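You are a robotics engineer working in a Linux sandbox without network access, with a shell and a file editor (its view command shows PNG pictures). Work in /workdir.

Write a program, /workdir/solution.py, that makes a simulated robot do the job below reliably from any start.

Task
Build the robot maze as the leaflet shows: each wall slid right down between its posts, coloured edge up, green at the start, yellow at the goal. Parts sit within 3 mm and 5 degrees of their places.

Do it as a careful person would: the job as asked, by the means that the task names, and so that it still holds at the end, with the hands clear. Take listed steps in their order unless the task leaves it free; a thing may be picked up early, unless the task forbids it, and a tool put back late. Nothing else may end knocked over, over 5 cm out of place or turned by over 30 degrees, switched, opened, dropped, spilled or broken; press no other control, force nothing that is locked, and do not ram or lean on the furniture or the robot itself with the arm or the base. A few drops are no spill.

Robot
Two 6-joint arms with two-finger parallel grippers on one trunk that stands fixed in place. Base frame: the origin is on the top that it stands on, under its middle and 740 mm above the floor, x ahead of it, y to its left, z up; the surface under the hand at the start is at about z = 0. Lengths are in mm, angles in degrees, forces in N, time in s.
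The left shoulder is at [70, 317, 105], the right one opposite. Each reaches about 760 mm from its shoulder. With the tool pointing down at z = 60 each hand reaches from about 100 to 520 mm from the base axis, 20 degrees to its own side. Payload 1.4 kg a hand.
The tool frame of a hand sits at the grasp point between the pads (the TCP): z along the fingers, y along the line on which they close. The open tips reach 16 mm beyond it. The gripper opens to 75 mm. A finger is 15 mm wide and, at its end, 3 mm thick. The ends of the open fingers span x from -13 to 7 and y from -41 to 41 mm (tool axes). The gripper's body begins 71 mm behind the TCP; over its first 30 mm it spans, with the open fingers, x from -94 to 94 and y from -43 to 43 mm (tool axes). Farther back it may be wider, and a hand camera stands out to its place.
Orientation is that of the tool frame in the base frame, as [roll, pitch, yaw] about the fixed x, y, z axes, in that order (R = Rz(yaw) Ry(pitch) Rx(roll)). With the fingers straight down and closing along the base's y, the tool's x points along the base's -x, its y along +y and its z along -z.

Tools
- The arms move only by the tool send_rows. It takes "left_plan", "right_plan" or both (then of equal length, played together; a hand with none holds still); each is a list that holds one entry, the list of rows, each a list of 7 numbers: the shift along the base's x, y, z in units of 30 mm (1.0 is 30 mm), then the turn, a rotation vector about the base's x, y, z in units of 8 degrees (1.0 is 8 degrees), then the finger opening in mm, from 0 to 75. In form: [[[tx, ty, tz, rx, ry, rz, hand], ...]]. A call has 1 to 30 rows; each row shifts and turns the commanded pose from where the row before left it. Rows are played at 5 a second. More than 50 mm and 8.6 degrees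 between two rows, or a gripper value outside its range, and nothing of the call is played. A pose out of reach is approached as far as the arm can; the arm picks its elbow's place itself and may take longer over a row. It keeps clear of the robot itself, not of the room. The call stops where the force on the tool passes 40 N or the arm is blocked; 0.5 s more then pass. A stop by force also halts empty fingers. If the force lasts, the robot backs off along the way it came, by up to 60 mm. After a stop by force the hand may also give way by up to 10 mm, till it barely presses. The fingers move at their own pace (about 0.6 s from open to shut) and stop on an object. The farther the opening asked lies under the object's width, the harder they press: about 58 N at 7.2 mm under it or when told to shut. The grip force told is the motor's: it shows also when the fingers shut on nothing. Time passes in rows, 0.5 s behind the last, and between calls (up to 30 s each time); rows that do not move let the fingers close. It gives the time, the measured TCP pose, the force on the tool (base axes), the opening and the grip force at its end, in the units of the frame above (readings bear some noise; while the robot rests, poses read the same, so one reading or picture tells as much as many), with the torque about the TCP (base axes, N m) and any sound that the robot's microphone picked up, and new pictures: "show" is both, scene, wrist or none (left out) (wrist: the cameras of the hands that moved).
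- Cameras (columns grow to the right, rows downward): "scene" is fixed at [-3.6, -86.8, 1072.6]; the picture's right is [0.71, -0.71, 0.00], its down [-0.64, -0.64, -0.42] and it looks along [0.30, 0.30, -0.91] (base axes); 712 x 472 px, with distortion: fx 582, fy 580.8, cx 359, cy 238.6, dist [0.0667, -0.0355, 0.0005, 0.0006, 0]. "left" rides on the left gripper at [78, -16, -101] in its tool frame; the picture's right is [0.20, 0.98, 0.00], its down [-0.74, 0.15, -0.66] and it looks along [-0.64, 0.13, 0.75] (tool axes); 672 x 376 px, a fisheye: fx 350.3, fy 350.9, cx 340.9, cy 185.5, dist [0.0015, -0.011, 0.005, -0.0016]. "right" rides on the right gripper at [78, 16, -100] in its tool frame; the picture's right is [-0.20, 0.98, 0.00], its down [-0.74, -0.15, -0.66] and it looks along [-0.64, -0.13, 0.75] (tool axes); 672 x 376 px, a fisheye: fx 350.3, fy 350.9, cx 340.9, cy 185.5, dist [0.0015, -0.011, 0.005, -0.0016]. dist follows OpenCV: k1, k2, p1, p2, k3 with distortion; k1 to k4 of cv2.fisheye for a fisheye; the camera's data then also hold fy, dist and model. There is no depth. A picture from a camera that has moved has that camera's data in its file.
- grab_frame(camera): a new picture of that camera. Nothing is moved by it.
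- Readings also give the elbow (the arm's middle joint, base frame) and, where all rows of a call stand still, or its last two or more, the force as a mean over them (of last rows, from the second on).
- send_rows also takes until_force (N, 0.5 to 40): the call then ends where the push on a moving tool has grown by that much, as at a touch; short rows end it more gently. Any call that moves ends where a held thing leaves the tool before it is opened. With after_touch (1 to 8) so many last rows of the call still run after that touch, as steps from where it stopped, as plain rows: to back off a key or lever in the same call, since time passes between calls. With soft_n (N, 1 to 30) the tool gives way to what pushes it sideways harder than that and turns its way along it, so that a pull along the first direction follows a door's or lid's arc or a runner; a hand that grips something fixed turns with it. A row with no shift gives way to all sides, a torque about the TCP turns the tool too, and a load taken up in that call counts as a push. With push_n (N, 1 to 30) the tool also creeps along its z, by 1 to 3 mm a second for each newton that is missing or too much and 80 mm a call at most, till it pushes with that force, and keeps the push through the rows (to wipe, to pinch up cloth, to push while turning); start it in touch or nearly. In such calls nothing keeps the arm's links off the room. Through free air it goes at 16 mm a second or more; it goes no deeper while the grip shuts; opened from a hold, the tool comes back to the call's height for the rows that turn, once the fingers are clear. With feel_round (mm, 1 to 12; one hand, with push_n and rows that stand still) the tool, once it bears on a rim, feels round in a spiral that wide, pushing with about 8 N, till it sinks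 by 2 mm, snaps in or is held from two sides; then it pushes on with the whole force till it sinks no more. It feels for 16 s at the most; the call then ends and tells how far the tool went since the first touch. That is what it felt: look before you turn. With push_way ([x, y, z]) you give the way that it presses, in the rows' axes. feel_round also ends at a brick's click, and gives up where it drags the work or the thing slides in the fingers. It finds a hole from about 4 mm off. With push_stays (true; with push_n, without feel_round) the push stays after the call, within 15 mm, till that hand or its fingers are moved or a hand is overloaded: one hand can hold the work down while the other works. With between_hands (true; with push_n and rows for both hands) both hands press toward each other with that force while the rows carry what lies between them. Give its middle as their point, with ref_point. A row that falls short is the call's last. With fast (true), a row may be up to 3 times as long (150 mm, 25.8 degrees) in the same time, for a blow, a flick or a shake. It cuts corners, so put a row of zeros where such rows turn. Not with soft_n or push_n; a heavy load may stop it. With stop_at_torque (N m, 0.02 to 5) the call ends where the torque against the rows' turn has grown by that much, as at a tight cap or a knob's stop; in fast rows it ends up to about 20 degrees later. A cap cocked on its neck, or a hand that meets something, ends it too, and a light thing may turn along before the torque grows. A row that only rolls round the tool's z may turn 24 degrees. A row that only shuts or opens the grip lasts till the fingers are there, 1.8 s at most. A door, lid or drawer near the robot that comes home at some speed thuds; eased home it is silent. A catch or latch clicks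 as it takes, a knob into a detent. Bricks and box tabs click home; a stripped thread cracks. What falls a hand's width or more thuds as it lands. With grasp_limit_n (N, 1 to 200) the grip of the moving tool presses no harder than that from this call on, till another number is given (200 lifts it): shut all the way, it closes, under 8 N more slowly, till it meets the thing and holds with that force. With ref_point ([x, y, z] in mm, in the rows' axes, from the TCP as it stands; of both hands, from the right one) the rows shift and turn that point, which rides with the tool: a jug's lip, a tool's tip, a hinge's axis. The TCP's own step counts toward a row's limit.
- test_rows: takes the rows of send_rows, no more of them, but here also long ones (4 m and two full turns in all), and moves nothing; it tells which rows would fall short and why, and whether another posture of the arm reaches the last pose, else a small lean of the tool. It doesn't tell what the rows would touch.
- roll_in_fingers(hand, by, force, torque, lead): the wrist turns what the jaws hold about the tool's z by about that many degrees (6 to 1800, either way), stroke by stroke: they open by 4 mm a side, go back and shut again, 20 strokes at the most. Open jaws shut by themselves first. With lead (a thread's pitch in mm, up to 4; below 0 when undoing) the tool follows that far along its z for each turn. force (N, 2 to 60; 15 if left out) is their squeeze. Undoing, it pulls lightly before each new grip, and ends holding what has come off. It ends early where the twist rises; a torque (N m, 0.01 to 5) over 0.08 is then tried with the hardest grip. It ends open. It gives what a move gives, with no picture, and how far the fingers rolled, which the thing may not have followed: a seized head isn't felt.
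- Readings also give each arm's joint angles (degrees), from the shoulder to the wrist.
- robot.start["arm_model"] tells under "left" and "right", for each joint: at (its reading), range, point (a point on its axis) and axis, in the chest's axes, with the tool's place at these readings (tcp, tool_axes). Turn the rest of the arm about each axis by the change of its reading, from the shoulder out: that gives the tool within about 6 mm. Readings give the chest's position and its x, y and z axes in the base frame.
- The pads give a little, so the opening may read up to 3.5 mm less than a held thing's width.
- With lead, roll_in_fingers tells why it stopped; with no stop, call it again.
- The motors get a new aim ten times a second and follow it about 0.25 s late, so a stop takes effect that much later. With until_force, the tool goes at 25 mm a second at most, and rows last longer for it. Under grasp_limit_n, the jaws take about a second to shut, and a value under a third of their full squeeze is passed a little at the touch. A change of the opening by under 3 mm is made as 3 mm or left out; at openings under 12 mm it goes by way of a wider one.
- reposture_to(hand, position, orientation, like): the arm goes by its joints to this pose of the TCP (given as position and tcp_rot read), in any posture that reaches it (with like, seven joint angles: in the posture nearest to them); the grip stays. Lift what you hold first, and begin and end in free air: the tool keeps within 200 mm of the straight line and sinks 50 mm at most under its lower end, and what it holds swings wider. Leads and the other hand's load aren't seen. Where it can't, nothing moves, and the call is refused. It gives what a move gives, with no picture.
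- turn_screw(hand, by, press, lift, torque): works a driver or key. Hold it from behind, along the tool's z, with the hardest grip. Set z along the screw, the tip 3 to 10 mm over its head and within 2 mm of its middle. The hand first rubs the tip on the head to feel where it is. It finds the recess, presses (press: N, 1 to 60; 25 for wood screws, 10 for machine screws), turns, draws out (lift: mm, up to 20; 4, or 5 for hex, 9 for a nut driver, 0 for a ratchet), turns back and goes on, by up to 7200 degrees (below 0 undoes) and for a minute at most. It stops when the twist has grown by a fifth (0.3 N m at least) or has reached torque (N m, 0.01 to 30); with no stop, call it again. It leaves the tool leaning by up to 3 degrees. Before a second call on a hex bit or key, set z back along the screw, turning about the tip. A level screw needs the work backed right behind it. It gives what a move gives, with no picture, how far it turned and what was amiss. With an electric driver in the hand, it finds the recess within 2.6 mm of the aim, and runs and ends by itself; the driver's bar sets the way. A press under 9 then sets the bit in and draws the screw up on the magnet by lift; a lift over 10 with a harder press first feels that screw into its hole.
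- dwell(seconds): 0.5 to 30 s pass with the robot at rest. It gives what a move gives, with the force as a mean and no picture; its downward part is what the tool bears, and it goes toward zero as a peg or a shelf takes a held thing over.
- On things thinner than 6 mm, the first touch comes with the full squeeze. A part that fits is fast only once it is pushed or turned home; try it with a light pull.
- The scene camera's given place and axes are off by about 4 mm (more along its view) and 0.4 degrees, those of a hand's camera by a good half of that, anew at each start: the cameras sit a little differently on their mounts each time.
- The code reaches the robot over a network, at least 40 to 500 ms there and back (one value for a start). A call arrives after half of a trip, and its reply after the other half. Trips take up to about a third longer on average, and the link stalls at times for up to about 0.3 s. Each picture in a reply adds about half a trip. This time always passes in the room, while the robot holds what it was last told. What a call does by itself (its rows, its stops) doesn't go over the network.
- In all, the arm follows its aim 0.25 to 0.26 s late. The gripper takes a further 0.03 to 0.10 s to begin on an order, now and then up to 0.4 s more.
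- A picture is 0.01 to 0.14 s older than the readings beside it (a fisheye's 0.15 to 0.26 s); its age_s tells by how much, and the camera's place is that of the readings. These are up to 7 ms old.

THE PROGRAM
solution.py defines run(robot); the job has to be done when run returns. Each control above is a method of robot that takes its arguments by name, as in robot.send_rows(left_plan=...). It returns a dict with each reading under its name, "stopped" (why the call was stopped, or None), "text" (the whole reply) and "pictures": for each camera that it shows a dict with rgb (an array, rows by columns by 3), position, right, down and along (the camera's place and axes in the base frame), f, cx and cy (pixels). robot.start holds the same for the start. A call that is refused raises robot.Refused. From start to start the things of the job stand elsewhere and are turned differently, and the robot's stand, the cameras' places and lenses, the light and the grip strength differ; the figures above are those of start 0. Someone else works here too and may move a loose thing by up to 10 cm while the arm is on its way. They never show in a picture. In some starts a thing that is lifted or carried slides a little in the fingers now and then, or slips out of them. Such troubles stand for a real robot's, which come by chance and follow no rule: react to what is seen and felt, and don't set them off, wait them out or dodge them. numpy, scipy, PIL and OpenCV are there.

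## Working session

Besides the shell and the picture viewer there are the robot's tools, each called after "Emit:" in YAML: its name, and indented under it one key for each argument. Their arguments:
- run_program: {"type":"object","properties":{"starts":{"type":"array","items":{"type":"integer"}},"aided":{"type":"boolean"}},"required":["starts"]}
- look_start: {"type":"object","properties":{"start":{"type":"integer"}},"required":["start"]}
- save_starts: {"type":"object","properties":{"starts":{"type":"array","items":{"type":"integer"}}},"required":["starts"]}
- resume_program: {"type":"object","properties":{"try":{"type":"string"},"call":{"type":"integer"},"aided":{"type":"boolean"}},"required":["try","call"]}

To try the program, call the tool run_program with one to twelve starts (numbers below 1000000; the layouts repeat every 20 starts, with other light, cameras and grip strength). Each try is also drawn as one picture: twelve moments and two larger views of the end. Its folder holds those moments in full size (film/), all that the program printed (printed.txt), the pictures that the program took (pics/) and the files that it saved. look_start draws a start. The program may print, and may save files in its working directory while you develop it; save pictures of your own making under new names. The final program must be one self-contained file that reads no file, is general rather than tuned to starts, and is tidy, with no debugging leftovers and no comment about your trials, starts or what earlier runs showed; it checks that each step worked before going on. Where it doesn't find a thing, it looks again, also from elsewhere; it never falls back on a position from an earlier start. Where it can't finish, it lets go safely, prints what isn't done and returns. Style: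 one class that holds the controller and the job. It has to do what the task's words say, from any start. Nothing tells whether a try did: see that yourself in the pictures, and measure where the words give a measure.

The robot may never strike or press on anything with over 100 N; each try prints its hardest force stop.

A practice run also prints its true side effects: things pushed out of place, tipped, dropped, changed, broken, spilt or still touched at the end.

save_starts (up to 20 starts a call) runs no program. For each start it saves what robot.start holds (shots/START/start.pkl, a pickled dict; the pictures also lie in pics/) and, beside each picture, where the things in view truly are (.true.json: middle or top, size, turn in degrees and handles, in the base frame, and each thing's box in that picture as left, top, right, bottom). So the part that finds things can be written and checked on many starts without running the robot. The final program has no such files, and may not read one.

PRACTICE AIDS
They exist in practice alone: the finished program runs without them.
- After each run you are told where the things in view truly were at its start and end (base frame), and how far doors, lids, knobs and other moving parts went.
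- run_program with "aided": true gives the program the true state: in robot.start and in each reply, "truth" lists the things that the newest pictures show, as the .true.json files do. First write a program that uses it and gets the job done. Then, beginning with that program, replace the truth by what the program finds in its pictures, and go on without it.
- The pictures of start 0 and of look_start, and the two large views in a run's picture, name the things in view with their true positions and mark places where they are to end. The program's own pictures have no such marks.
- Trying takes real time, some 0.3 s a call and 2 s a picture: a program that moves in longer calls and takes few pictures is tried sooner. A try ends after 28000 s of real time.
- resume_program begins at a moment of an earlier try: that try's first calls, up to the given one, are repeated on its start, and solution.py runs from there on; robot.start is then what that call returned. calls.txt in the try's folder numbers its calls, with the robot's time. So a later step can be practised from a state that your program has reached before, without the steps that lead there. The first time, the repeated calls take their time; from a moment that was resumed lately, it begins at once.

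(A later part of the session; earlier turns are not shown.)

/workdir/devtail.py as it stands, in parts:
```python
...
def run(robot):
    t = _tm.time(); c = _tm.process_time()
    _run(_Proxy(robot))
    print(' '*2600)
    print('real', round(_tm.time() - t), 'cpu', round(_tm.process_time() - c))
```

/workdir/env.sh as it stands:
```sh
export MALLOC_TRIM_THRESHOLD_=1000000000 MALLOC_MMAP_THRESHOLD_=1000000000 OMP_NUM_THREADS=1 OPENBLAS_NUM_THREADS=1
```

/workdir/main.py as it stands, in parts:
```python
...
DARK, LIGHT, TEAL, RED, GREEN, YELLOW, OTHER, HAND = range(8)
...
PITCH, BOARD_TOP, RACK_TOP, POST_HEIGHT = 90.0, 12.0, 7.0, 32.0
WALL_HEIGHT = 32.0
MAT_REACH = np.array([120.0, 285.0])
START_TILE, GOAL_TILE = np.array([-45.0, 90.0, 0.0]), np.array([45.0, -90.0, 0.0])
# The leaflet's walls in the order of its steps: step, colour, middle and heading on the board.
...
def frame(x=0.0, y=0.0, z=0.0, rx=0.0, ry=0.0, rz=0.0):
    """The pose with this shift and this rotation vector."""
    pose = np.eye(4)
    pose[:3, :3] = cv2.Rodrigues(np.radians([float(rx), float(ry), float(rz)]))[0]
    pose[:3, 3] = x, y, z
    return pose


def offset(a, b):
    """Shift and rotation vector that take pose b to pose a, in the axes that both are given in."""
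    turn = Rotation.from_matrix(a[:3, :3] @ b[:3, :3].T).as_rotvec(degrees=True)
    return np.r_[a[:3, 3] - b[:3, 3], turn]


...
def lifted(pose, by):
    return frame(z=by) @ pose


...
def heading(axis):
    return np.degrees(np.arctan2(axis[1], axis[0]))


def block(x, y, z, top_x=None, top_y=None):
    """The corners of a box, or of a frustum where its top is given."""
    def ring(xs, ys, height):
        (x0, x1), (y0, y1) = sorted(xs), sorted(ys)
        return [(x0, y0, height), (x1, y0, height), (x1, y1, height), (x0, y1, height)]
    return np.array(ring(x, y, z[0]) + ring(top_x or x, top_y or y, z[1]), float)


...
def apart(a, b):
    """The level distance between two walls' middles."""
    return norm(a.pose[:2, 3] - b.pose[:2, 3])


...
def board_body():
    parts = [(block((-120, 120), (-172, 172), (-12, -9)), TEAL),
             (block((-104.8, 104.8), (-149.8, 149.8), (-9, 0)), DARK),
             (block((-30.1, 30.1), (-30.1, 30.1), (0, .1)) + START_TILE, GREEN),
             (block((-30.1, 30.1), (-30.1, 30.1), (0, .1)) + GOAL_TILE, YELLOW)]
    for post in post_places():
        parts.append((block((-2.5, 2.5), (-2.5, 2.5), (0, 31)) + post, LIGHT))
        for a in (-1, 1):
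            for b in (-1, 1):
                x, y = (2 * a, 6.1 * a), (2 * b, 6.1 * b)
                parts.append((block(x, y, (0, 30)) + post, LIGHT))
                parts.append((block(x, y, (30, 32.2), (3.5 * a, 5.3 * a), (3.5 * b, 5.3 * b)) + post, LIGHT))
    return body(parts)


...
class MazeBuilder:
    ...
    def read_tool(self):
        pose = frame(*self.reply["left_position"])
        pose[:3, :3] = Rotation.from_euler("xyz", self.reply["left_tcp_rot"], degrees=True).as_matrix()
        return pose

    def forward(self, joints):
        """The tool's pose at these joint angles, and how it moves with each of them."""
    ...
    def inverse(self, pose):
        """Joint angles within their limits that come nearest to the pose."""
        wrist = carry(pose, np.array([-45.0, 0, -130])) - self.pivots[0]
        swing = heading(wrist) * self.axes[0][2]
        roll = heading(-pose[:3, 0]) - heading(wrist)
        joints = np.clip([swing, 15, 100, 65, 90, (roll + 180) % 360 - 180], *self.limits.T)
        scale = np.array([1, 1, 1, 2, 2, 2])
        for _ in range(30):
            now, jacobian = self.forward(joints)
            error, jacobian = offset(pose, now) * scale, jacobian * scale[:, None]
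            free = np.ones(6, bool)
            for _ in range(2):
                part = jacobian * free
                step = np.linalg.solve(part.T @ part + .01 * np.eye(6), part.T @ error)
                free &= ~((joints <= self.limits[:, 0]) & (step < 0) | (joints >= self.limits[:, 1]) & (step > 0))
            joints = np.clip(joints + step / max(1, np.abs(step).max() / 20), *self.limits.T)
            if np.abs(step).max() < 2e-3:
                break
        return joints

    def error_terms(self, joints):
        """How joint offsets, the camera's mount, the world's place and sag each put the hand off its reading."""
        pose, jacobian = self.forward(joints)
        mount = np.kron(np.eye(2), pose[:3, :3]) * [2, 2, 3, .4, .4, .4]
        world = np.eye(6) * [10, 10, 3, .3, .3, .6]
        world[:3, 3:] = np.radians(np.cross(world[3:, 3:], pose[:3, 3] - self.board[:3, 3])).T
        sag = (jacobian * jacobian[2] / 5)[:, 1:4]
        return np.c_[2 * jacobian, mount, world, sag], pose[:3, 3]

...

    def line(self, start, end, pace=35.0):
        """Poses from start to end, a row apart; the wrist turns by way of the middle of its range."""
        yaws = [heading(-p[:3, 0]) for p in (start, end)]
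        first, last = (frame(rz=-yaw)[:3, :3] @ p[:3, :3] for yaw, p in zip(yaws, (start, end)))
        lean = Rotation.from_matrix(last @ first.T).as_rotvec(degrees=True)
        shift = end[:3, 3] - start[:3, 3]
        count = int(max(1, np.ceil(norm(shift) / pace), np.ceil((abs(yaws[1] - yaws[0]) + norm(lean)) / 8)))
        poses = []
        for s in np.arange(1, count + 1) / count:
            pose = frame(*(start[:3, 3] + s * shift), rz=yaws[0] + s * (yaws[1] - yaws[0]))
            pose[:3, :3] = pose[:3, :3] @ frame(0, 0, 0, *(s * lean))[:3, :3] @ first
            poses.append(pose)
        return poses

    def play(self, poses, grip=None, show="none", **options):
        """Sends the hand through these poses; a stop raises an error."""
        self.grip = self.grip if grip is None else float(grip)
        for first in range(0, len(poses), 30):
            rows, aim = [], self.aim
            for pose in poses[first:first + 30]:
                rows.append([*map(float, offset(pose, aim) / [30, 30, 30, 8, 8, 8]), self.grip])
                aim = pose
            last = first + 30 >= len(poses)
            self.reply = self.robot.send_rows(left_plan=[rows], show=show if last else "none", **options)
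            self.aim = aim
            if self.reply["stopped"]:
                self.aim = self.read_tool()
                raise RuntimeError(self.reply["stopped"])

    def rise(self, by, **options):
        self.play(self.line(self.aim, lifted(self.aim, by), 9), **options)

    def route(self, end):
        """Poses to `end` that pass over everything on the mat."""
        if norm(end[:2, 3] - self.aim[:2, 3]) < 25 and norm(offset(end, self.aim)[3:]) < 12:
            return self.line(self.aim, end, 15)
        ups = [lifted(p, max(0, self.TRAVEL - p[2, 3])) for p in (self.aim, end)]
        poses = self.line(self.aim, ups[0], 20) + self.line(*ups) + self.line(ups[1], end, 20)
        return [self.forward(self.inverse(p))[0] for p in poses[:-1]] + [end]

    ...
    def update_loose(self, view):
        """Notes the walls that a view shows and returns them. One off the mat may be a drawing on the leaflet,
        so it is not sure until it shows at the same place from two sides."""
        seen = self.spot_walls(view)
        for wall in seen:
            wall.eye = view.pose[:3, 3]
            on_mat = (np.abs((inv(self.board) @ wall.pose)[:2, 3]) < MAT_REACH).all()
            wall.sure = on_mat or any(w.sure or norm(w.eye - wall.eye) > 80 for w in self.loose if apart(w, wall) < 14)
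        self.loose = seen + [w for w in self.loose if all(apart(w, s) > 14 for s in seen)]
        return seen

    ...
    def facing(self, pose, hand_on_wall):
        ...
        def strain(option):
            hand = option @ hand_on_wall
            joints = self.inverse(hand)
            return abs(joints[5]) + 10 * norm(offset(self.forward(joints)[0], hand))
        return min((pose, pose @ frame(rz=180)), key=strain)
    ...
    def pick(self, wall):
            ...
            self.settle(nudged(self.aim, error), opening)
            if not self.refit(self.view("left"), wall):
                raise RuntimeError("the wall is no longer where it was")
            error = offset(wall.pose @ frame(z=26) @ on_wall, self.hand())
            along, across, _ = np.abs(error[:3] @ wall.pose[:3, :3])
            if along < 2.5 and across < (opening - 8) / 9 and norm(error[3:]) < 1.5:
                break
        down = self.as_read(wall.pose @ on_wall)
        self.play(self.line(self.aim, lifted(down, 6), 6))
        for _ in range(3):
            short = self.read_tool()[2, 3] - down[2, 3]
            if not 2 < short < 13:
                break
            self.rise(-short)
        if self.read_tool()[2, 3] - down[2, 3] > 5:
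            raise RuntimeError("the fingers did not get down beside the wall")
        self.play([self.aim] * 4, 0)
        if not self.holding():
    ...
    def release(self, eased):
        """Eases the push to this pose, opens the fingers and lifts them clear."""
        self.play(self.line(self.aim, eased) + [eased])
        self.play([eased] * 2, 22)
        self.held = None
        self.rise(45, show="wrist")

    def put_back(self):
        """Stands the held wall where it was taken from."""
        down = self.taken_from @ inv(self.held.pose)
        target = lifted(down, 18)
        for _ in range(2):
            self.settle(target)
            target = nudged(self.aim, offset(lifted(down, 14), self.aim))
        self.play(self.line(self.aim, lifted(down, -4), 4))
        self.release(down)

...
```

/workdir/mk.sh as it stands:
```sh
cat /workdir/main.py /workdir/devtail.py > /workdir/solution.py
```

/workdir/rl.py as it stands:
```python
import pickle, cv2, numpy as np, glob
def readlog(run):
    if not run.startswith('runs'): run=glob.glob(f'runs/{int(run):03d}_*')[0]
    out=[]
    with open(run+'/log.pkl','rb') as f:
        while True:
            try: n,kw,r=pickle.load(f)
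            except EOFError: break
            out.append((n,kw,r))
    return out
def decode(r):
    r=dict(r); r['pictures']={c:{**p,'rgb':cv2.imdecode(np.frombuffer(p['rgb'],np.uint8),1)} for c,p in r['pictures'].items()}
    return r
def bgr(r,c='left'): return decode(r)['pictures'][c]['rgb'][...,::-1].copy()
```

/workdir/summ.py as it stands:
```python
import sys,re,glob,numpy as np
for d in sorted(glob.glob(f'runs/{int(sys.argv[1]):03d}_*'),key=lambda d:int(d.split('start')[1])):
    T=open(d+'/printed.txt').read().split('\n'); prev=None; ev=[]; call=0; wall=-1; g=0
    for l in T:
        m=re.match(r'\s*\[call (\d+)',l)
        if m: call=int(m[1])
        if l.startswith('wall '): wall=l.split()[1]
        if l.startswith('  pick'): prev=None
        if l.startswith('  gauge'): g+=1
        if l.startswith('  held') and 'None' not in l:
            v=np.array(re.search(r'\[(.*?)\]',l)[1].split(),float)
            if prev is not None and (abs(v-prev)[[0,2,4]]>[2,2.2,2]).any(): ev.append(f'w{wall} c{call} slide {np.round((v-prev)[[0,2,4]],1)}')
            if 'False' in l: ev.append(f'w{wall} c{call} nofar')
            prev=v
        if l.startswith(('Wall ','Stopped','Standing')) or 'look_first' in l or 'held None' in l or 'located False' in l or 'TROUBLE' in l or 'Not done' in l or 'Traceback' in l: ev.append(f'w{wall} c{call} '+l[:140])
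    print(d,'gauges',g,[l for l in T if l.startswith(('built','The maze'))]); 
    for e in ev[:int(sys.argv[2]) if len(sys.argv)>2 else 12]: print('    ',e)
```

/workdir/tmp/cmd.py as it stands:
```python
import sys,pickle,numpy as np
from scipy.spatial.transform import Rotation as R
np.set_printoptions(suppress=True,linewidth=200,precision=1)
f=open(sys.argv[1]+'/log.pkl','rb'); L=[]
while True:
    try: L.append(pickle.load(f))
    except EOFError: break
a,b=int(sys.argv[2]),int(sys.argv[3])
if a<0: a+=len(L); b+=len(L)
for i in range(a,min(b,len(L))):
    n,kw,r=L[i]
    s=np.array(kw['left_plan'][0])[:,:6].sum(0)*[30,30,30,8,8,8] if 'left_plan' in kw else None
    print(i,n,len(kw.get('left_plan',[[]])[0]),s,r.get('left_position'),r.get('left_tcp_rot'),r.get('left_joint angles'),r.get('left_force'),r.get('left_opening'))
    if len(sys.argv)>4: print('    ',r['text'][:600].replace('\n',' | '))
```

```bash
cd /workdir && source env.sh && python3 tmp/cmd.py runs/011_start4 26 37 | cut -c1-220; python3 - <<'EOF'
import pickle
from rl import *
L=readlog('runs/011_start4')
for i in range(28,36):
    t=L[i][2]['text']
    print(i,[l for l in t.split('\n') if not l.startswith(('left_','right_','time','chest'))], list(L[i][2].keys())[:40] if i==28 else '')
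print(L[0][2]['arm_model']['left'])
EOF
```

```text
26 send_rows 16 [ -18.3 -106.2  -42.4   -6.5   -0.5   25.1] [411.6, -66.4, 45.4] [178.9, 11.5, 117.2] [46.9, 67.0, 0.0, 17.9, 83.7, 87.9, -15.7] [-1.6, 1.5, -1.1] 7.5
27 send_rows 10 [-10.9  10.9  -4.4   3.2   2.1  -0. ] [399.9, -55.3, 40.6] [179.0, 7.6, 117.0] [47.3, 64.7, 0.0, 23.7, 84.0, 88.9, -15.6] [-7.0, 8.1, -2.5] 7.5
28 send_rows 5 [  4.3  -3.9 -15.3   4.2   4.4   0.4] [401.5, -55.0, 38.5] [178.6, 7.4, 117.4] [47.3, 65.3, 0.0, 23.0, 84.2, 89.4, -15.2] [2.2, -3.6, 4.8] 7.5
29 send_rows 2 [0. 0. 4. 0. 0. 0.] [398.4, -52.6, 38.1] [178.8, 6.6, 117.4] [47.3, 64.8, 0.0, 24.0, 84.4, 89.4, -15.2] [-2.6, 4.1, 1.5] 7.5
30 send_rows 2 [0. 0. 0. 0. 0. 0.] [392.0, -46.3, 26.9] [179.5, 3.8, 117.4] [47.4, 65.2, 0.0, 26.2, 84.8, 89.5, -15.2] [-0.8, 1.9, -0.7] 22.5
31 send_rows 6 [ 0.  0. 45.  0. -0.  0.] [392.7, -47.3, 28.8] [179.4, 4.2, 117.4] [47.4, 65.1, 0.0, 26.0, 84.7, 89.5, -15.2] [-3.8, 4.3, -1.8] 22.5
32 send_rows 2 [0. 0. 0. 0. 0. 0.] [391.7, -46.3, 26.9] [179.5, 3.8, 117.4] [47.4, 65.3, 0.0, 26.0, 84.9, 89.5, -15.2] [3.1, -4.2, 0.7] 28.5
33 send_rows 4 [ 0.   0.  30.7  0.   0.   0. ] [397.9, -52.8, 38.6] [178.8, 6.6, 117.3] [47.4, 64.7, 0.0, 24.2, 84.3, 89.5, -15.2] [-4.1, 4.8, -2.5] 28.5
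34 send_rows 2 [0. 0. 0. 0. 0. 0.] [397.9, -52.8, 38.7] [178.7, 6.6, 117.3] [47.4, 64.7, 0.0, 24.2, 84.3, 89.5, -15.2] [-4.2, 5.1, -2.5] 34.5
35 send_rows 1 [0. 0. 0. 0. 0. 0.] [397.9, -52.9, 38.7] [178.7, 6.6, 117.3] [47.4, 64.7, 0.0, 24.2, 84.3, 89.5, -15.2] [-4.3, 4.8, -2.6] 34.5
36 send_rows 2 [0. 0. 0. 0. 0. 0.] [397.9, -52.9, 38.7] [178.7, 6.6, 117.3] [47.4, 64.7, 0.0, 24.2, 84.3, 89.5, -15.2] [-3.8, 5.6, -1.9] 40.5
28 ["left joints allow a turn about the tool's z of: [100.0, -130.0]"] ['stopped', 'text', 'time', 'left_position', 'left_tcp_rot', 'left_force', 'left_torque', 'left_opening', 'left_gripper_force', 'left_joint angles', 'left_elbow', 'right_position', 'right_tcp_rot', 'right_force', 'right_torque', 'right_opening', 'right_gripper_force', 'right_joint angles', 'right_elbow', "left joints allow a turn about the tool's z of", 'chest position', 'chest axes', 'pictures']
29 ["left joints allow a turn about the tool's z of: [100.0, 0.0]"] 
30 ["left joints allow a turn about the tool's z of: [100.0, 0.0]"] 
31 ['left hand out of reach, approached as far as the arm can: row 1 (row 1: joint 4 at its end (1 is at the shoulder); short by 6.0 mm and 0.0 degrees)', "left joints allow a turn about the tool's z of: [100.0, -130.0]"] 
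32 ["left joints allow a turn about the tool's z of: [100.0, -130.0]"] 
33 ['left hand out of reach, approached as far as the arm can: row 2 (row 2: joint 4 at its end (1 is at the shoulder); short by 9.0 mm and 0.0 degrees)', "left joints allow a turn about the tool's z of: [100.0, -130.0]"] 
34 ["left joints allow a turn about the tool's z of: [100.0, -130.0]"] 
35 ["left joints allow a turn about the tool's z of: [100.0, -130.0]"] 
{'at': [-58.67, 1.7, 0.0, 102.86, 75.28, 90.74, -58.6], 'range': [[-148.0, 173.0], [-88.0, 118.0], [0.0, 0.0], [2.0, 175.0], [-88.0, 88.0], [2.0, 178.0], [-118.0, 118.0]], 'point': [[60.0, 300.0, -40.9], [70.4, 317.1, 0.0], [70.4, 317.1, 0.0], [74.5, 323.8, 263.9], [205.7, 539.2, 260.4], [226.3, 573.1, 186.5], [205.4, 539.7, 151.1]], 'axis': [[0.0, 0.0, -1.0], [-0.8542, 0.52, 0.0], [0.0, 0.0, 0.0], [-0.8542, 0.52, 0.0], [-0.8542, 0.52, 0.0], [0.52, 0.8542, 0.0027], [0.0096, -0.0091, 0.9999]], 'slides': [False, False, False, False, False, False, False], 'tcp': [160.1, 540.8, 20.5], 'tool_axes': [[-1.0, -0.0013, 0.0096], [-0.0012, 1.0, 0.0091], [-0.0096, 0.0091, -0.9999]]}
```

```bash
cd /workdir && source env.sh && python3 - <<'EOF'
import pickle,glob,numpy as np
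from rl import *
for d in sorted(glob.glob('runs/0*')):
    try: L=readlog(d)
    except Exception as e: continue
    out=[]
    for i,(n,kw,r) in enumerate(L):
        for l in r.get('text','').split('\n'):
            if 'reach' in l and n!='test_rows': out.append((i,len(kw.get('left_plan',[[]])[0]),l[52:200]))
    J=np.array([r['left_joint angles'] for n,kw,r in L if 'left_joint angles' in r])
    if out or d>='runs/009': print(d,'max pitch',J[:,4].max())
    for o in out[:6]: print('   ',o)
EOF
```

```text
runs/008_start17 max pitch 87.6
    (142, 5, ' can: row 4 (row 4: joint 4 at its end (1 is at the shoulder); short by 5.0 mm and 0.0 degrees)')
runs/009_start22 max pitch 82.8
runs/009_start24 max pitch 84.1
runs/009_start26 max pitch 82.9
runs/009_start27 max pitch 86.5
runs/009_start28 max pitch 86.9
runs/009_start29 max pitch 79.6
runs/009_start31 max pitch 87.6
runs/009_start32 max pitch 81.1
runs/009_start33 max pitch 81.1
runs/009_start34 max pitch 81.9
runs/009_start35 max pitch 83.7
runs/009_start36 max pitch 86.1
runs/010_start1 max pitch 87.1
    (34, 4, ' can: row 3 (row 3: joint 4 at its end (1 is at the shoulder); short by 6.0 mm and 0.0 degrees)')
runs/010_start13 max pitch 87.3
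    (45, 3, ' can: row 3 (row 3: joint 4 at its end (1 is at the shoulder); short by 10.0 mm and 0.0 degrees)')
runs/010_start4 max pitch 85.3
runs/011_start1 max pitch 87.8
    (34, 4, ' can: row 2 (row 2: joint 4 at its end (1 is at the shoulder); short by 9.0 mm and 0.0 degrees)')
    (231, 2, ' can: row 2 (row 2: joint 4 at its end (1 is at the shoulder); short by 10.0 mm and 0.0 degrees)')
    (238, 2, " can: row 1 (row 1: the arm can't take that pose from this posture; short by 0.0 mm and 4.0 degrees)")
runs/011_start13 max pitch 87.5
    (31, 5, ' can: row 5 (row 5: joint 4 at its end (1 is at the shoulder); short by 10.0 mm and 0.0 degrees)')
    (33, 3, ' can: row 2 (row 2: joint 4 at its end (1 is at the shoulder); short by 8.0 mm and 0.0 degrees)')
runs/011_start4 max pitch 85.2
    (31, 6, ' can: row 1 (row 1: joint 4 at its end (1 is at the shoulder); short by 6.0 mm and 0.0 degrees)')
    (33, 4, ' can: row 2 (row 2: joint 4 at its end (1 is at the shoulder); short by 9.0 mm and 0.0 degrees)')
runs/011_start7 max pitch 87.2
    (34, 4, ' can: row 4 (row 4: joint 4 at its end (1 is at the shoulder); short by 8.0 mm and 0.0 degrees)')
```

View /workdir/start0/pics/000_scene.png

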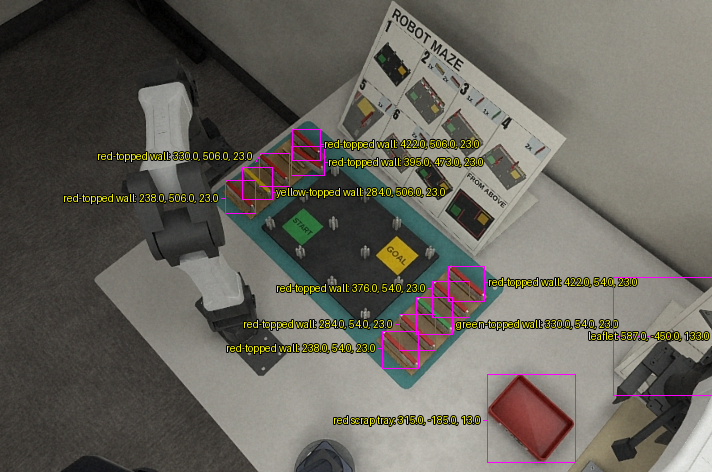

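```bash
cd /workdir && cp main.py main_v4.py && python3 - <<'EOF'
s=open('main.py').read()
def rep(a,b):
    global s
    assert s.count(a)==1,(s.count(a),a)
    s=s.replace(a,b)
rep('''WALL_HEIGHT = 32.0
MAT_REACH = np.array([120.0, 285.0])
''','''WALL_HEIGHT, MAT_EDGE = 32.0, 120.0
''')
rep('''(block((-120, 120), (-172, 172), (-12, -9)), TEAL)''','''(block((-MAT_EDGE, MAT_EDGE), (-172, 172), (-12, -9)), TEAL)''')
rep('''        """Notes the walls that a view shows and returns them. One off the mat may be a drawing on the leaflet,
        so it is not sure until it shows at the same place from two sides."""''',
'''        """Notes the walls that a view shows and returns them. One behind the mat may be a drawing on the leaflet,
        so it is not sure until it shows at the same place from two sides."""''')
rep('''            on_mat = (np.abs((inv(self.board) @ wall.pose)[:2, 3]) < MAT_REACH).all()
            wall.sure = on_mat or any(w.sure or norm(w.eye - wall.eye) > 80 for w in self.loose if apart(w, wall) < 14)
''','''            wall.sure = ((inv(self.board) @ wall.pose)[0, 3] < MAT_EDGE
                         or any(w.sure or norm(w.eye - wall.eye) > 80 for w in self.loose if apart(w, wall) < 14))
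''')
rep('''        scale = np.array([1, 1, 1, 2, 2, 2])
        for _ in range(30):
            now, jacobian = self.forward(joints)
            error, jacobian = offset(pose, now) * scale, jacobian * scale[:, None]
            free = np.ones(6, bool)
''','''        for _ in range(30):
            now, jacobian = self.forward(joints)
            error, free = offset(pose, now), np.ones(6, bool)
''')
rep('''    def error_terms(self, joints):''','''    def reachable(self, poses):
        """These poses, with the tool leaning where the arm cannot hold it as asked."""
        return [self.forward(self.inverse(pose))[0] for pose in poses]

    def error_terms(self, joints):''')
rep('''    def play(self, poses, grip=None, show="none", **options):
        """Sends the hand through these poses; a stop raises an error."""
        self.grip = self.grip if grip is None else float(grip)
''','''    def play(self, poses, grip=None, show="none"):
        """Sends the hand through these poses; a stop or a pose out of reach raises an error."""
        self.grip = self.grip if grip is None else float(grip)
        poses = [pose for step in zip([self.aim] + poses, poses) for pose in self.line(*step, 45, 8.4)]
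''')
rep('''show=show if last else "none", **options)
            self.aim = aim
            if self.reply["stopped"]:
                self.aim = self.read_tool()
                raise RuntimeError(self.reply["stopped"])

    def rise(self, by, **options):
        self.play(self.line(self.aim, lifted(self.aim, by), 9), **options)
''','''show=show if last else "none")
            self.aim = aim
            if self.reply["stopped"] or "out of reach" in self.reply["text"]:
                self.aim = self.read_tool()
                raise RuntimeError(self.reply["stopped"] or "a pose was out of reach")

    def rise(self, by, show="none"):
        self.play(self.reachable(self.line(self.aim, lifted(self.aim, by), 9)), show=show)
''')
rep('''    def line(self, start, end, pace=35.0):''','''    def line(self, start, end, pace=35.0, turn=8.0):''')
rep('''norm(lean)) / 8)))''','''norm(lean)) / turn)))''')
rep('''        return [self.forward(self.inverse(p))[0] for p in poses[:-1]] + [end]''','''        return self.reachable(poses[:-1]) + [end]''')
rep('''            return abs(joints[5]) + 10 * norm(offset(self.forward(joints)[0], hand))''','''            return abs(joints[5]) + 10 * norm(offset(self.forward(joints)[0], hand))''')
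open('main.py','w').write(s)
EOF
source env.sh; python3 - <<'EOF'
import pickle,numpy as np,types,time,importlib
np.set_printoptions(suppress=True,precision=3,linewidth=200)
import main as M, main_v4 as O
from rl import *
L=readlog('runs/011_start4')
rb=types.SimpleNamespace(start=decode(L[0][2]),Refused=Exception)
a,b=M.MazeBuilder(rb),O.MazeBuilder(rb)
rng=np.random.default_rng(0)
E=[]
for i in range(400):
    p=M.frame(rng.uniform(100,480),rng.uniform(-60,620),rng.uniform(20,150),rz=rng.uniform(-90,90))@M.DOWN
    ea=M.offset(a.forward(a.inverse(p))[0],p); eb=M.offset(b.forward(b.inverse(p))[0],p)
    E.append([*p[:3,3],M.heading(-p[:3,0]),np.linalg.norm(ea[:3]),np.linalg.norm(ea[3:]),np.linalg.norm(eb[:3]),np.linalg.norm(eb[3:])])
E=np.array(E)
ok=E[:,6]<.05
print(ok.mean(),E[ok,4:].max(0))
print(E[~ok][:30])
EOF
```

```text
0.785 [0.004 0.019 0.013 0.017]
[[409.043 560.674  98.863  41.309   0.856   4.235   3.06    3.79 ]
 [306.577 575.849 126.061 -89.507   2.047  14.323   7.737  13.509]
 [425.814 -37.162 114.855 -58.382   3.597  15.825  12.293  13.875]
 [433.064 -20.174  63.695 -62.95    1.982   8.88    6.865   7.798]
 [238.742  11.737 101.784  76.888   1.735  11.299   6.501  10.566]
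 [335.681 616.666 143.363  -7.192   1.144   5.996   4.14    5.425]
 [115.394 437.764  99.869 -84.894   3.679  13.14   12.09   10.784]
 [373.304 -49.126 118.534   2.297   1.847   9.262   6.597   8.317]
 [453.06  -15.064 129.371 -77.996   3.8    17.05   13.035  15.02 ]
 [410.886 366.024 144.68  -23.507   0.245   1.206   0.878   1.078]
 [458.645  26.236 132.421 -79.296   2.836  13.67    9.994  12.194]
 [353.798 591.721 140.343  44.685   1.451   7.241   5.199   6.49 ]
 [298.905   0.476 147.653  12.851   0.482   2.516   1.744   2.275]
 [431.939 261.164 138.641  47.865   0.16    0.819   0.578   0.737]
 [447.823  26.634  29.563 -77.341   0.227   1.091   0.808   0.97 ]
 [477.73  471.21   83.12  -13.927   0.681   3.403   2.439   3.052]
 [433.461  -0.966 112.094  52.048   1.042   5.664   3.787   5.16 ]
 [254.64  -59.796 116.769  63.338   0.46    3.528   1.753   3.359]
 [294.626 -43.671  41.238  69.015   0.439   3.414   1.674   3.255]
 [470.703  13.085  78.772 -18.961   2.889  12.472   9.845  10.88 ]
 [384.325  -1.057  75.361 -18.585   0.366   1.82    1.311   1.63 ]
 [176.824 577.775  32.321 -89.118   4.822  28.159  17.924  25.904]
 [165.783 338.737 144.593  38.972   0.274   0.481   0.632   0.277]
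 [472.593 330.699 147.834  60.668   1.144   5.998   4.142   5.427]
 [364.37   72.928 146.339  30.807   0.344   1.8     1.246   1.628]
 [439.997 -27.179  45.769  24.531   1.02    4.872   3.603   4.333]
 [441.125 593.252  98.503   2.729   2.083   9.905   7.337   8.805]
 [427.665 124.041 107.537  12.273   0.109   0.556   0.392   0.5  ]
 [406.724 -44.625  68.699  -4.823   1.626   7.602   5.706   6.733]
 [440.28  252.579 118.165  -2.677   0.046   0.23    0.166   0.206]]
```

```bash
cd /workdir && cat main.py devtail.py faults1.py > solution.py && python3 -c "import solution"
```

```text
(no output)
```

Emit:
run_program:
  starts: [4,13]

```text
start 4: the program ran to its end; ended at 726 s after 291 calls; force stops 0; side effects: none; picture: runs/012_start4/film.png
truly, at the start (base frame, mm): red-topped wall middle [238.0, 506.0, 23.0], turned -90.0 degrees; red-topped wall middle [284.0, 54.0, 23.0], turned -90.0 degrees; red-topped wall middle [330.0, 506.0, 23.0], turned -90.0 degrees; red-topped wall middle [376.0, 54.0, 23.0], turned -90.0 degrees; yellow-topped wall middle [284.0, 506.0, 23.0], turned -90.0 degrees; green-topped wall middle [330.0, 54.0, 23.0], turned -90.0 degrees; red-topped wall middle [376.0, 506.0, 23.0], turned -90.0 degrees; red-topped wall middle [422.0, 506.0, 23.0], turned -90.0 degrees; red-topped wall middle [238.0, 54.0, 23.0], turned -90.0 degrees; red-topped wall middle [422.0, 54.0, 23.0], turned -90.0 degrees; red scrap tray middle [315.0, -185.0, 13.0], turned -90.0 degrees; new servo middle [275.0, -470.0, 24.0], turned -82.0 degrees; leaflet middle [587.0, -450.0, 133.0], turned -90.0 degrees; burnt servo middle [405.0, -565.0, 24.0], turned -102.0 degrees; scanner head middle [284.0, -565.0, 19.0], turned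 -75.0 degrees
truly, at the end (base frame, mm): red-topped wall middle [375.0, 415.0, 28.0], turned 180.0 degrees; red-topped wall middle [285.0, 325.0, 28.0], turned 0.0 degrees; red-topped wall middle [420.0, 370.0, 28.0], turned -90.0 degrees; red-topped wall middle [240.0, 280.0, 28.0], turned -90.0 degrees; yellow-topped wall middle [420.0, 190.0, 28.0], turned 91.0 degrees; green-topped wall middle [285.0, 415.0, 28.0], turned 1.0 degrees; red-topped wall middle [285.0, 145.0, 28.0], turned -180.0 degrees; red-topped wall middle [420.0, 280.0, 28.0], turned 90.0 degrees; red-topped wall middle [375.0, 235.0, 28.0], turned 0.0 degrees; red-topped wall middle [407.0, -48.0, 16.0], turned -64.0 degrees; red scrap tray middle [315.0, -185.0, 13.0], turned -90.0 degrees; new servo middle [275.0, -470.0, 24.0], turned -82.0 degrees; leaflet middle [587.0, -450.0, 133.0], turned -90.0 degrees; burnt servo middle [405.0, -565.0, 24.0], turned -102.0 degrees; scanner head middle [284.0, -565.0, 19.0], turned -75.0 degrees
                                                                                                                                                                                                                                                                                                                                                                                                                                                                                                                                                                                                                                                                                                                                                                                                                                                                                                                                                                                                                                                                                                                                                                                                                                                                                                                                                                                                                  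                                                                                                                                                                                                                                                                                                                                                                                                                                                                                                                                                                                                                                                                                                                                                                                                                                                                                                                                                                                                                                                                                                                                                                 
real 348 cpu 52

start 13: the program ran to its end; ended at 529 s after 228 calls; force stops 0; side effects: none; picture: runs/012_start13/film.png
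truly, at the start (base frame, mm): red-topped wall middle [206.0, 510.0, 23.0], turned 96.0 degrees; red-topped wall middle [234.0, 54.0, 23.0], turned -90.0 degrees; red-topped wall middle [280.0, 506.0, 23.0], turned -90.0 degrees; red-topped wall middle [326.0, 54.0, 23.0], turned -90.0 degrees; yellow-topped wall middle [234.0, 506.0, 23.0], turned -90.0 degrees; green-topped wall middle [280.0, 54.0, 23.0], turned -90.0 degrees; red-topped wall middle [326.0, 506.0, 23.0], turned -90.0 degrees; red-topped wall middle [372.0, 506.0, 23.0], turned -90.0 degrees; red-topped wall middle [188.0, 54.0, 23.0], turned -90.0 degrees; red-topped wall middle [372.0, 54.0, 23.0], turned -90.0 degrees; leaflet middle [537.0, -450.0, 133.0], turned -90.0 degrees; red scrap tray middle [265.0, -185.0, 13.0], turned -90.0 degrees; new servo middle [225.0, -470.0, 24.0], turned -82.0 degrees; burnt servo middle [355.0, -565.0, 24.0], turned -102.0 degrees; scanner head middle [234.0, -565.0, 19.0], turned -75.0 degrees
truly, at the end (base frame, mm): red-topped wall middle [325.0, 415.0, 28.0], turned 0.0 degrees; red-topped wall middle [235.0, 325.0, 28.0], turned 0.0 degrees; red-topped wall middle [370.0, 370.0, 28.0], turned -90.0 degrees; red-topped wall middle [190.0, 190.0, 28.0], turned -90.0 degrees; yellow-topped wall middle [370.0, 190.0, 28.0], turned 90.0 degrees; green-topped wall middle [235.0, 415.0, 28.0], turned 0.0 degrees; red-topped wall middle [190.0, 280.0, 28.0], turned 90.0 degrees; red-topped wall middle [235.0, 145.0, 28.0], turned -180.0 degrees; red-topped wall middle [325.0, 235.0, 28.0], turned 0.0 degrees; red-topped wall middle [370.0, 280.0, 28.0], turned -89.0 degrees; leaflet middle [537.0, -450.0, 133.0], turned -90.0 degrees; red scrap tray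 middle [265.0, -185.0, 13.0], turned -90.0 degrees; new servo middle [225.0, -470.0, 24.0], turned -82.0 degrees; burnt servo middle [355.0, -565.0, 24.0], turned -102.0 degrees; scanner head middle [234.0, -565.0, 19.0], turned -75.0 degrees
                                                                                                                                                                                                                                                                                                                                                                                                                                                                                                                                                                                                                                                                                                                                                                                                                                                                                                                                                                                                                                                                                                                                                                                                                                                                                                                                                                                                                                                                                                                                                                                                                                                                                                                                                                                                                                                                                                                                                                                                                                                                                                                                                                                                                                            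                                                                                                                                                                                                                                                                                                                                       
real 261 cpu 37
```

```bash
cd /workdir && source env.sh && python3 summ.py 12 40; grep -n "wall 9" -A60 runs/012_start4/printed.txt | cut -c1-200 | head -120
```

```text
runs/012_start4 gauges 39 []
     w3 c92 Wall 4: the wall has left the fingers.
     w4 c112 Wall 5: the wall is no longer where it was.
     w4 c124 slide [ 0.1  4.5 -2.4]
     w6 c156 Wall 7: the wall has left the fingers.
     w7 c181 Wall 8: a pose was out of reach.
     w9 c224 Wall 10: a pose was out of reach.
     w9 c235 Wall 10: a pose was out of reach.
     w9 c247 Wall 10: a pose was out of reach.
     w9 c259 Wall 10: a pose was out of reach.
     w9 c275 Wall 10: no standing red wall was found.
     w9 c277 wall 9 t 683.9 {'look_first': True}
     w9 c288 Wall 10: no standing red wall was found.
     w9 c291 Not done: the red wall at (-90, -90) of step 6.
runs/012_start13 gauges 39 ['The maze is built.']
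     w0 c11 slide [-0.3  4.8 -1. ]
     w3 c88 Wall 4: the wall has left the fingers.
     w4 c108 Wall 5: the wall is no longer where it was.
     w6 c151 Wall 7: the wall has left the fingers.
     w7 c177   located False 0.14 33 [ 0.32  5.92 -4.36  0.67 -2.06  1.33]
     w7 c177 Wall 8: the board or the held wall could not be made out.
     w7 c179   located False 0.1 24 [ 0.33  5.91 -4.37  0.68 -2.04  1.33]
     w7 c179 Wall 8: the board or the held wall could not be made out.
     w7 c181   located False 0.12 29 [ 0.34  5.88 -4.39  0.67 -2.06  1.33]
     w7 c181 Wall 8: the board or the held wall could not be made out.
307:wall 9 t 511.6 {}
308-   [call 220 send_rows t=516.5]
309-  pick red [399.3 -44.   18.9   0.1  -0.  115.9] moved 7.6 room 100
310-   [call 221 send_rows t=519.1]
311-  refit [400.4 -45.3  19.5   0.1  -0.1 -64.1] 0.88 133
312-   [call 222 send_rows t=522.0]
313-  refit [399.6 -44.3  18.8   0.1  -0.2 -64.1] 0.96 149
314-   [call 223 send_rows t=524.8]
315-  refit [399.3 -44.   19.3   0.1  -0.3 -64.2] 0.83 128
316-   [call 224 send_rows t=526.1]
317-Wall 10: a pose was out of reach.
318-   [call 227 send_rows t=535.5]
319-   [call 228 grab_frame t=None]
320-  board [321.5 284.7  12.   -0.    0.    0. ] [np.float64(0.99), np.float64(0.99)]
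321-  walls [('r', 396, -43, 116)]
322-   [call 229 send_rows t=541.9]
323-  in place left None 0.03
324-   [call 230 send_rows t=547.0]
325-  pick red [399.2 -43.8  18.8   0.   -0.  116. ] moved 3.5 room 100
326-   [call 231 send_rows t=549.6]
327-  refit [399.6 -44.9  19.    0.   -0.1 -64. ] 0.9 138
328-   [call 232 send_rows t=552.6]
329-  refit [399.4 -45.1  18.4   0.   -0.2 -64.2] 0.94 128
330-   [call 233 send_rows t=555.4]
331-  refit [399.3 -44.7  17.8   0.   -0.4 -64.2] 0.92 142
332-   [call 234 send_rows t=558.4]
333-  refit [399.  -43.9  18.3   0.1  -0.5 -64.1] 0.91 144
334-   [call 235 send_rows t=561.3]
335-  refit [399.6 -44.4  18.1   0.1  -0.6 -64.3] 0.91 139
336-Wall 10: a pose was out of reach.
337-   [call 239 send_rows t=571.5]
338-   [call 240 grab_frame t=None]
339-  board [321.5 284.7  12.   -0.    0.    0. ] [np.float64(0.99), np.float64(0.99)]
340-  walls [('r', 396, -43, 116)]
341-   [call 241 send_rows t=577.9]
342-  in place left None 0.01
343-   [call 242 send_rows t=583.1]
344-  pick red [398.3 -44.8  18.5   0.1  -0.  116. ] moved 3.1 room 100
345-   [call 243 send_rows t=585.6]
346-  refit [398.8 -44.   18.5   0.   -0.1 -64. ] 0.94 146
347-   [call 244 send_rows t=588.6]
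348-  refit [398.8 -44.3  18.    0.   -0.2 -64.1] 0.92 144
349-   [call 245 send_rows t=591.6]
350-  refit [399.4 -44.9  18.3   0.   -0.3 -64.2] 0.93 132
351-   [call 246 send_rows t=594.6]
352-  refit [398.9 -44.2  17.6   0.   -0.4 -64. ] 0.94 149
353-   [call 247 send_rows t=597.4]
354-  refit [399.6 -44.8  17.6   0.   -0.5 -64.1] 0.95 139
355-Wall 10: a pose was out of reach.
356-   [call 251 send_rows t=607.7]
357-   [call 252 grab_frame t=None]
358-  board [321.6 284.8  12.   -0.    0.    0. ] [np.float64(0.99), np.float64(0.99)]
359-  walls [('r', 396, -43, 116)]
360-   [call 253 send_rows t=614.1]
361-  in place left None 0.03
362-   [call 254 send_rows t=619.2]
363-  pick red [399.  -44.   18.    0.1  -0.  116. ] moved 3.4 room 100
364-   [call 255 send_rows t=621.9]
365-  refit [399.5 -44.7  17.1   0.1  -0.  -64. ] 0.94 144
366-   [call 256 send_rows t=624.8]
367-  refit [399.3 -44.9  17.6   0.   -0.2 -64.2] 0.94 140
--
401:wall 9 t 683.9 {'look_first': True}
402-   [call 278 send_rows t=690.3]
403-  in place left None 0.03
404-   [call 279 send_rows t=697.3]
405-   [call 280 grab_frame t=None]
406-  walls [('r', 396, -43, 116)]
407-   [call 281 send_rows t=702.9]
408-   [call 282 grab_frame t=None]
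409-  walls [('r', 401, -53, 116)]
410-   [call 283 send_rows t=707.2]
411-   [call 284 grab_frame t=None]
412-  walls [('r', 396, -43, 116)]
413-   [call 285 send_rows t=711.9]
414-   [call 286 grab_frame t=None]
415-  walls [('r', 396, -43, 116)]
416-   [call 287 send_rows t=717.6]
417-   [call 288 grab_frame t=None]
418-  walls [('r', 396, -43, 116)]
419-Wall 10: no standing red wall was found.
420-   [call 291 send_rows t=725.9]
421-Not done: the red wall at (-90, -90) of step 6.
422-                                                                                                                                                                                                    
423-real 348 cpu 52
```

```bash
cd /workdir && python3 - <<'EOF'
s=open('main.py').read()
def rep(a,b):
    global s
    assert s.count(a)==1,(s.count(a),a)
    s=s.replace(a,b)
rep('''    def rise(self, by, show="none"):
        self.play(self.reachable(self.line(self.aim, lifted(self.aim, by), 9)), show=show)
''','''    def slide(self, end, pace, show="none"):
        self.play(self.reachable(self.line(self.aim, end, pace)), show=show)

    def rise(self, by, show="none"):
        self.slide(lifted(self.aim, by), 9, show)
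''')
rep('''        self.play(self.line(self.aim, lifted(down, 6), 6))
''','''        self.slide(lifted(down, 6), 6)
''')
rep('''        self.play(self.line(self.aim, lifted(down, -4), 4))
''','''        self.slide(lifted(down, -4), 4)
''')
rep('''        self.play(self.line(self.aim, eased) + [eased])
        self.play([eased] * 2, 22)
''','''        self.play(self.reachable([eased] * 2))
        self.play([self.aim] * 2, 22)
''')
open('main.py','w').write(s)
EOF
cat main.py devtail.py faults1.py > solution.py && python3 -c "import solution"
```

```text
(no output)
```

Emit:
run_program:
  starts: [4]

```text
start 4: the program ran to its end; ended at 549 s after 237 calls; force stops 0; side effects: none; picture: runs/013_start4/film.png
truly, at the start (base frame, mm): red-topped wall middle [238.0, 506.0, 23.0], turned -90.0 degrees; red-topped wall middle [284.0, 54.0, 23.0], turned -90.0 degrees; red-topped wall middle [330.0, 506.0, 23.0], turned -90.0 degrees; red-topped wall middle [376.0, 54.0, 23.0], turned -90.0 degrees; yellow-topped wall middle [284.0, 506.0, 23.0], turned -90.0 degrees; green-topped wall middle [330.0, 54.0, 23.0], turned -90.0 degrees; red-topped wall middle [376.0, 506.0, 23.0], turned -90.0 degrees; red-topped wall middle [422.0, 506.0, 23.0], turned -90.0 degrees; red-topped wall middle [238.0, 54.0, 23.0], turned -90.0 degrees; red-topped wall middle [422.0, 54.0, 23.0], turned -90.0 degrees; red scrap tray middle [315.0, -185.0, 13.0], turned -90.0 degrees; new servo middle [275.0, -470.0, 24.0], turned -82.0 degrees; leaflet middle [587.0, -450.0, 133.0], turned -90.0 degrees; burnt servo middle [405.0, -565.0, 24.0], turned -102.0 degrees; scanner head middle [284.0, -565.0, 19.0], turned -75.0 degrees
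truly, at the end (base frame, mm): red-topped wall middle [375.0, 415.0, 28.0], turned 180.0 degrees; red-topped wall middle [285.0, 325.0, 28.0], turned 0.0 degrees; red-topped wall middle [420.0, 370.0, 28.0], turned -90.0 degrees; red-topped wall middle [240.0, 190.0, 28.0], turned -90.0 degrees; yellow-topped wall middle [420.0, 190.0, 28.0], turned 90.0 degrees; green-topped wall middle [285.0, 415.0, 28.0], turned 0.0 degrees; red-topped wall middle [240.0, 280.0, 28.0], turned 90.0 degrees; red-topped wall middle [420.0, 280.0, 28.0], turned 90.0 degrees; red-topped wall middle [375.0, 235.0, 28.0], turned 0.0 degrees; red-topped wall middle [285.0, 145.0, 28.0], turned 0.0 degrees; red scrap tray middle [315.0, -185.0, 13.0], turned -90.0 degrees; new servo middle [275.0, -470.0, 24.0], turned -82.0 degrees; leaflet middle [587.0, -450.0, 133.0], turned -90.0 degrees; burnt servo middle [405.0, -565.0, 24.0], turned -102.0 degrees; scanner head middle [284.0, -565.0, 19.0], turned -75.0 degrees
                                                                                                                                                                                                                                                                                                                                                                                                                                                                                                                                                                                                                                                                                                                                                                                                                                                                                                                                                                                                                                                                                                                                                                                                                                                                                                                                                                                                                                     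                                                                                                                                                                                                                                                                                                                                                                                                                                                                                                                                                                                                                                                                                                                                                                                                                                                                                                                                                                                                                                                                                                                                              
real 292 cpu 42
```

```bash
cd /workdir && sed -i "s/    print(' '\*2600)/    print('.')/" devtail.py && sed -i "s/    print('.')/    print('\\\\n'*2600)/" devtail.py && tail -5 devtail.py && sh mk.sh && python3 -c "import solution" && cp main.py main_v5.py && df -h /workdir | tail -1
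```

```text
def run(robot):
    t = _tm.time(); c = _tm.process_time()
    _run(_Proxy(robot))
    print('\n'*2600)
    print('real', round(_tm.time() - t), 'cpu', round(_tm.process_time() - c))
/dev/vda        252G  5.6G   76G   7% /
```

Emit:
run_program:
  starts: [37,38,39,40,41,42,43,44,45,46,47,48]

```text
start 37: the program ran to its end; ended at 399 s after 156 calls; force stops 0; side effects: none; picture: runs/014_start37/film.png
truly, at the start (base frame, mm): red-topped wall middle [238.0, 506.0, 23.0], turned -90.0 degrees; red-topped wall middle [284.0, 54.0, 23.0], turned -90.0 degrees; red-topped wall middle [330.0, 506.0, 23.0], turned -90.0 degrees; red-topped wall middle [376.0, 54.0, 23.0], turned -90.0 degrees; yellow-topped wall middle [284.0, 506.0, 23.0], turned -90.0 degrees; green-topped wall middle [330.0, 54.0, 23.0], turned -90.0 degrees; red-topped wall middle [376.0, 506.0, 23.0], turned -90.0 degrees; red-topped wall middle [422.0, 506.0, 23.0], turned -90.0 degrees; red-topped wall middle [238.0, 54.0, 23.0], turned -90.0 degrees; red-topped wall middle [422.0, 54.0, 23.0], turned -90.0 degrees; red scrap tray middle [315.0, -185.0, 13.0], turned -90.0 degrees; new servo middle [275.0, -470.0, 24.0], turned -82.0 degrees; leaflet middle [587.0, -450.0, 133.0], turned -90.0 degrees; burnt servo middle [405.0, -565.0, 24.0], turned -102.0 degrees; scanner head middle [284.0, -565.0, 19.0], turned -75.0 degrees
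truly, at the end (base frame, mm): red-topped wall middle [240.0, 280.0, 28.0], turned 90.0 degrees; red-topped wall middle [285.0, 145.0, 28.0], turned 0.0 degrees; red-topped wall middle [285.0, 325.0, 28.0], turned -180.0 degrees; red-topped wall middle [375.0, 235.0, 28.0], turned 0.0 degrees; yellow-topped wall middle [420.0, 190.0, 28.0], turned 90.0 degrees; green-topped wall middle [285.0, 415.0, 28.0], turned 0.0 degrees; red-topped wall middle [375.0, 415.0, 28.0], turned -180.0 degrees; red-topped wall middle [420.0, 370.0, 28.0], turned -90.0 degrees; red-topped wall middle [240.0, 190.0, 28.0], turned -90.0 degrees; red-topped wall middle [420.0, 280.0, 28.0], turned -90.0 degrees; red scrap tray middle [315.0, -185.0, 13.0], turned -90.0 degrees; new servo middle [275.0, -470.0, 24.0], turned -82.0 degrees; leaflet middle [587.0, -450.0, 133.0], turned -90.0 degrees; burnt servo middle [405.0, -565.0, 24.0], turned -102.0 degrees; scanner head middle [284.0, -565.0, 19.0], turned -75.0 degrees; leaflet middle [604.0, 352.0, 133.0], turned -89.0 degrees




































































































































































































































































































































































































































































































































































































































































































































































































































































































































































































































































































































































































































































































































































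















































































































































































































































































































































































































































































































































































































































































































































































































































































































































































































































































































































































































real 261 cpu 29

start 38: the program ran to its end; ended at 430 s after 178 calls; force stops 0; side effects: none; picture: runs/014_start38/film.png
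truly, at the start (base frame, mm): red-topped wall middle [238.0, 506.0, 23.0], turned -90.0 degrees; red-topped wall middle [284.0, 54.0, 23.0], turned -90.0 degrees; red-topped wall middle [330.0, 506.0, 23.0], turned -90.0 degrees; red-topped wall middle [376.0, 54.0, 23.0], turned -90.0 degrees; yellow-topped wall middle [284.0, 506.0, 23.0], turned -90.0 degrees; green-topped wall middle [330.0, 54.0, 23.0], turned -90.0 degrees; red-topped wall middle [376.0, 506.0, 23.0], turned -90.0 degrees; red-topped wall middle [422.0, 506.0, 23.0], turned -90.0 degrees; red-topped wall middle [238.0, 54.0, 23.0], turned -90.0 degrees; red-topped wall middle [422.0, 54.0, 23.0], turned -90.0 degrees; red scrap tray middle [315.0, -185.0, 13.0], turned -90.0 degrees; new servo middle [275.0, -470.0, 24.0], turned -82.0 degrees; leaflet middle [587.0, -450.0, 133.0], turned -90.0 degrees; burnt servo middle [405.0, -565.0, 24.0], turned -102.0 degrees; scanner head middle [284.0, -565.0, 19.0], turned -75.0 degrees
truly, at the end (base frame, mm): red-topped wall middle [285.0, 325.0, 28.0], turned -180.0 degrees; red-topped wall middle [285.0, 145.0, 28.0], turned 0.0 degrees; red-topped wall middle [375.0, 415.0, 28.0], turned -180.0 degrees; red-topped wall middle [375.0, 235.0, 28.0], turned 0.0 degrees; yellow-topped wall middle [420.0, 190.0, 28.0], turned 90.0 degrees; green-topped wall middle [285.0, 415.0, 28.0], turned 0.0 degrees; red-topped wall middle [420.0, 370.0, 28.0], turned -90.0 degrees; red-topped wall middle [420.0, 280.0, 28.0], turned 90.0 degrees; red-topped wall middle [240.0, 280.0, 28.0], turned -90.0 degrees; red-topped wall middle [240.0, 190.0, 28.0], turned -90.0 degrees; red scrap tray middle [315.0, -185.0, 13.0], turned -90.0 degrees; new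 servo middle [275.0, -470.0, 24.0], turned -82.0 degrees; leaflet middle [587.0, -450.0, 133.0], turned -90.0 degrees; burnt servo middle [405.0, -565.0, 24.0], turned -102.0 degrees; scanner head middle [284.0, -565.0, 19.0], turned -75.0 degrees; leaflet middle [585.0, 322.0, 133.0], turned -91.0 degrees











































































































































































































































































































































































































































































































































































































































































































































































































































































































































































































































































































































































































































































































































































































































































































































































































































































































































































































































































































































































































































































































































































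








































































































































































































































































































































































































real 293 cpu 35

start 39: the program ran to its end; ended at 423 s after 162 calls; force stops 0; side effects: none; picture: runs/014_start39/film.png
truly, at the start (base frame, mm): red-topped wall middle [238.0, 506.0, 23.0], turned -90.0 degrees; red-topped wall middle [284.0, 54.0, 23.0], turned -90.0 degrees; red-topped wall middle [330.0, 506.0, 23.0], turned -90.0 degrees; red-topped wall middle [376.0, 54.0, 23.0], turned -90.0 degrees; yellow-topped wall middle [284.0, 506.0, 23.0], turned -90.0 degrees; green-topped wall middle [330.0, 54.0, 23.0], turned -90.0 degrees; red-topped wall middle [376.0, 506.0, 23.0], turned -90.0 degrees; red-topped wall middle [422.0, 506.0, 23.0], turned -90.0 degrees; red-topped wall middle [238.0, 54.0, 23.0], turned -90.0 degrees; red-topped wall middle [422.0, 54.0, 23.0], turned -90.0 degrees; red scrap tray middle [315.0, -185.0, 13.0], turned -90.0 degrees; new servo middle [275.0, -470.0, 24.0], turned -82.0 degrees; leaflet middle [587.0, -450.0, 133.0], turned -90.0 degrees; burnt servo middle [405.0, -565.0, 24.0], turned -102.0 degrees; scanner head middle [284.0, -565.0, 19.0], turned -75.0 degrees
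truly, at the end (base frame, mm): red-topped wall middle [285.0, 325.0, 28.0], turned -180.0 degrees; red-topped wall middle [285.0, 145.0, 28.0], turned 0.0 degrees; red-topped wall middle [375.0, 415.0, 28.0], turned -180.0 degrees; red-topped wall middle [375.0, 235.0, 28.0], turned 0.0 degrees; yellow-topped wall middle [420.0, 190.0, 28.0], turned 90.0 degrees; green-topped wall middle [285.0, 415.0, 28.0], turned 0.0 degrees; red-topped wall middle [420.0, 370.0, 28.0], turned -90.0 degrees; red-topped wall middle [420.0, 280.0, 28.0], turned 90.0 degrees; red-topped wall middle [240.0, 280.0, 28.0], turned -90.0 degrees; red-topped wall middle [240.0, 190.0, 28.0], turned -90.0 degrees; red scrap tray middle [315.0, -185.0, 13.0], turned -90.0 degrees; new servo middle [275.0, -470.0, 24.0], turned -82.0 degrees; leaflet middle [587.0, -450.0, 133.0], turned -90.0 degrees; burnt servo middle [405.0, -565.0, 24.0], turned -102.0 degrees; scanner head middle [284.0, -565.0, 19.0], turned -75.0 degrees; leaflet middle [594.0, 344.0, 133.0], turned -88.0 degrees










































































































































































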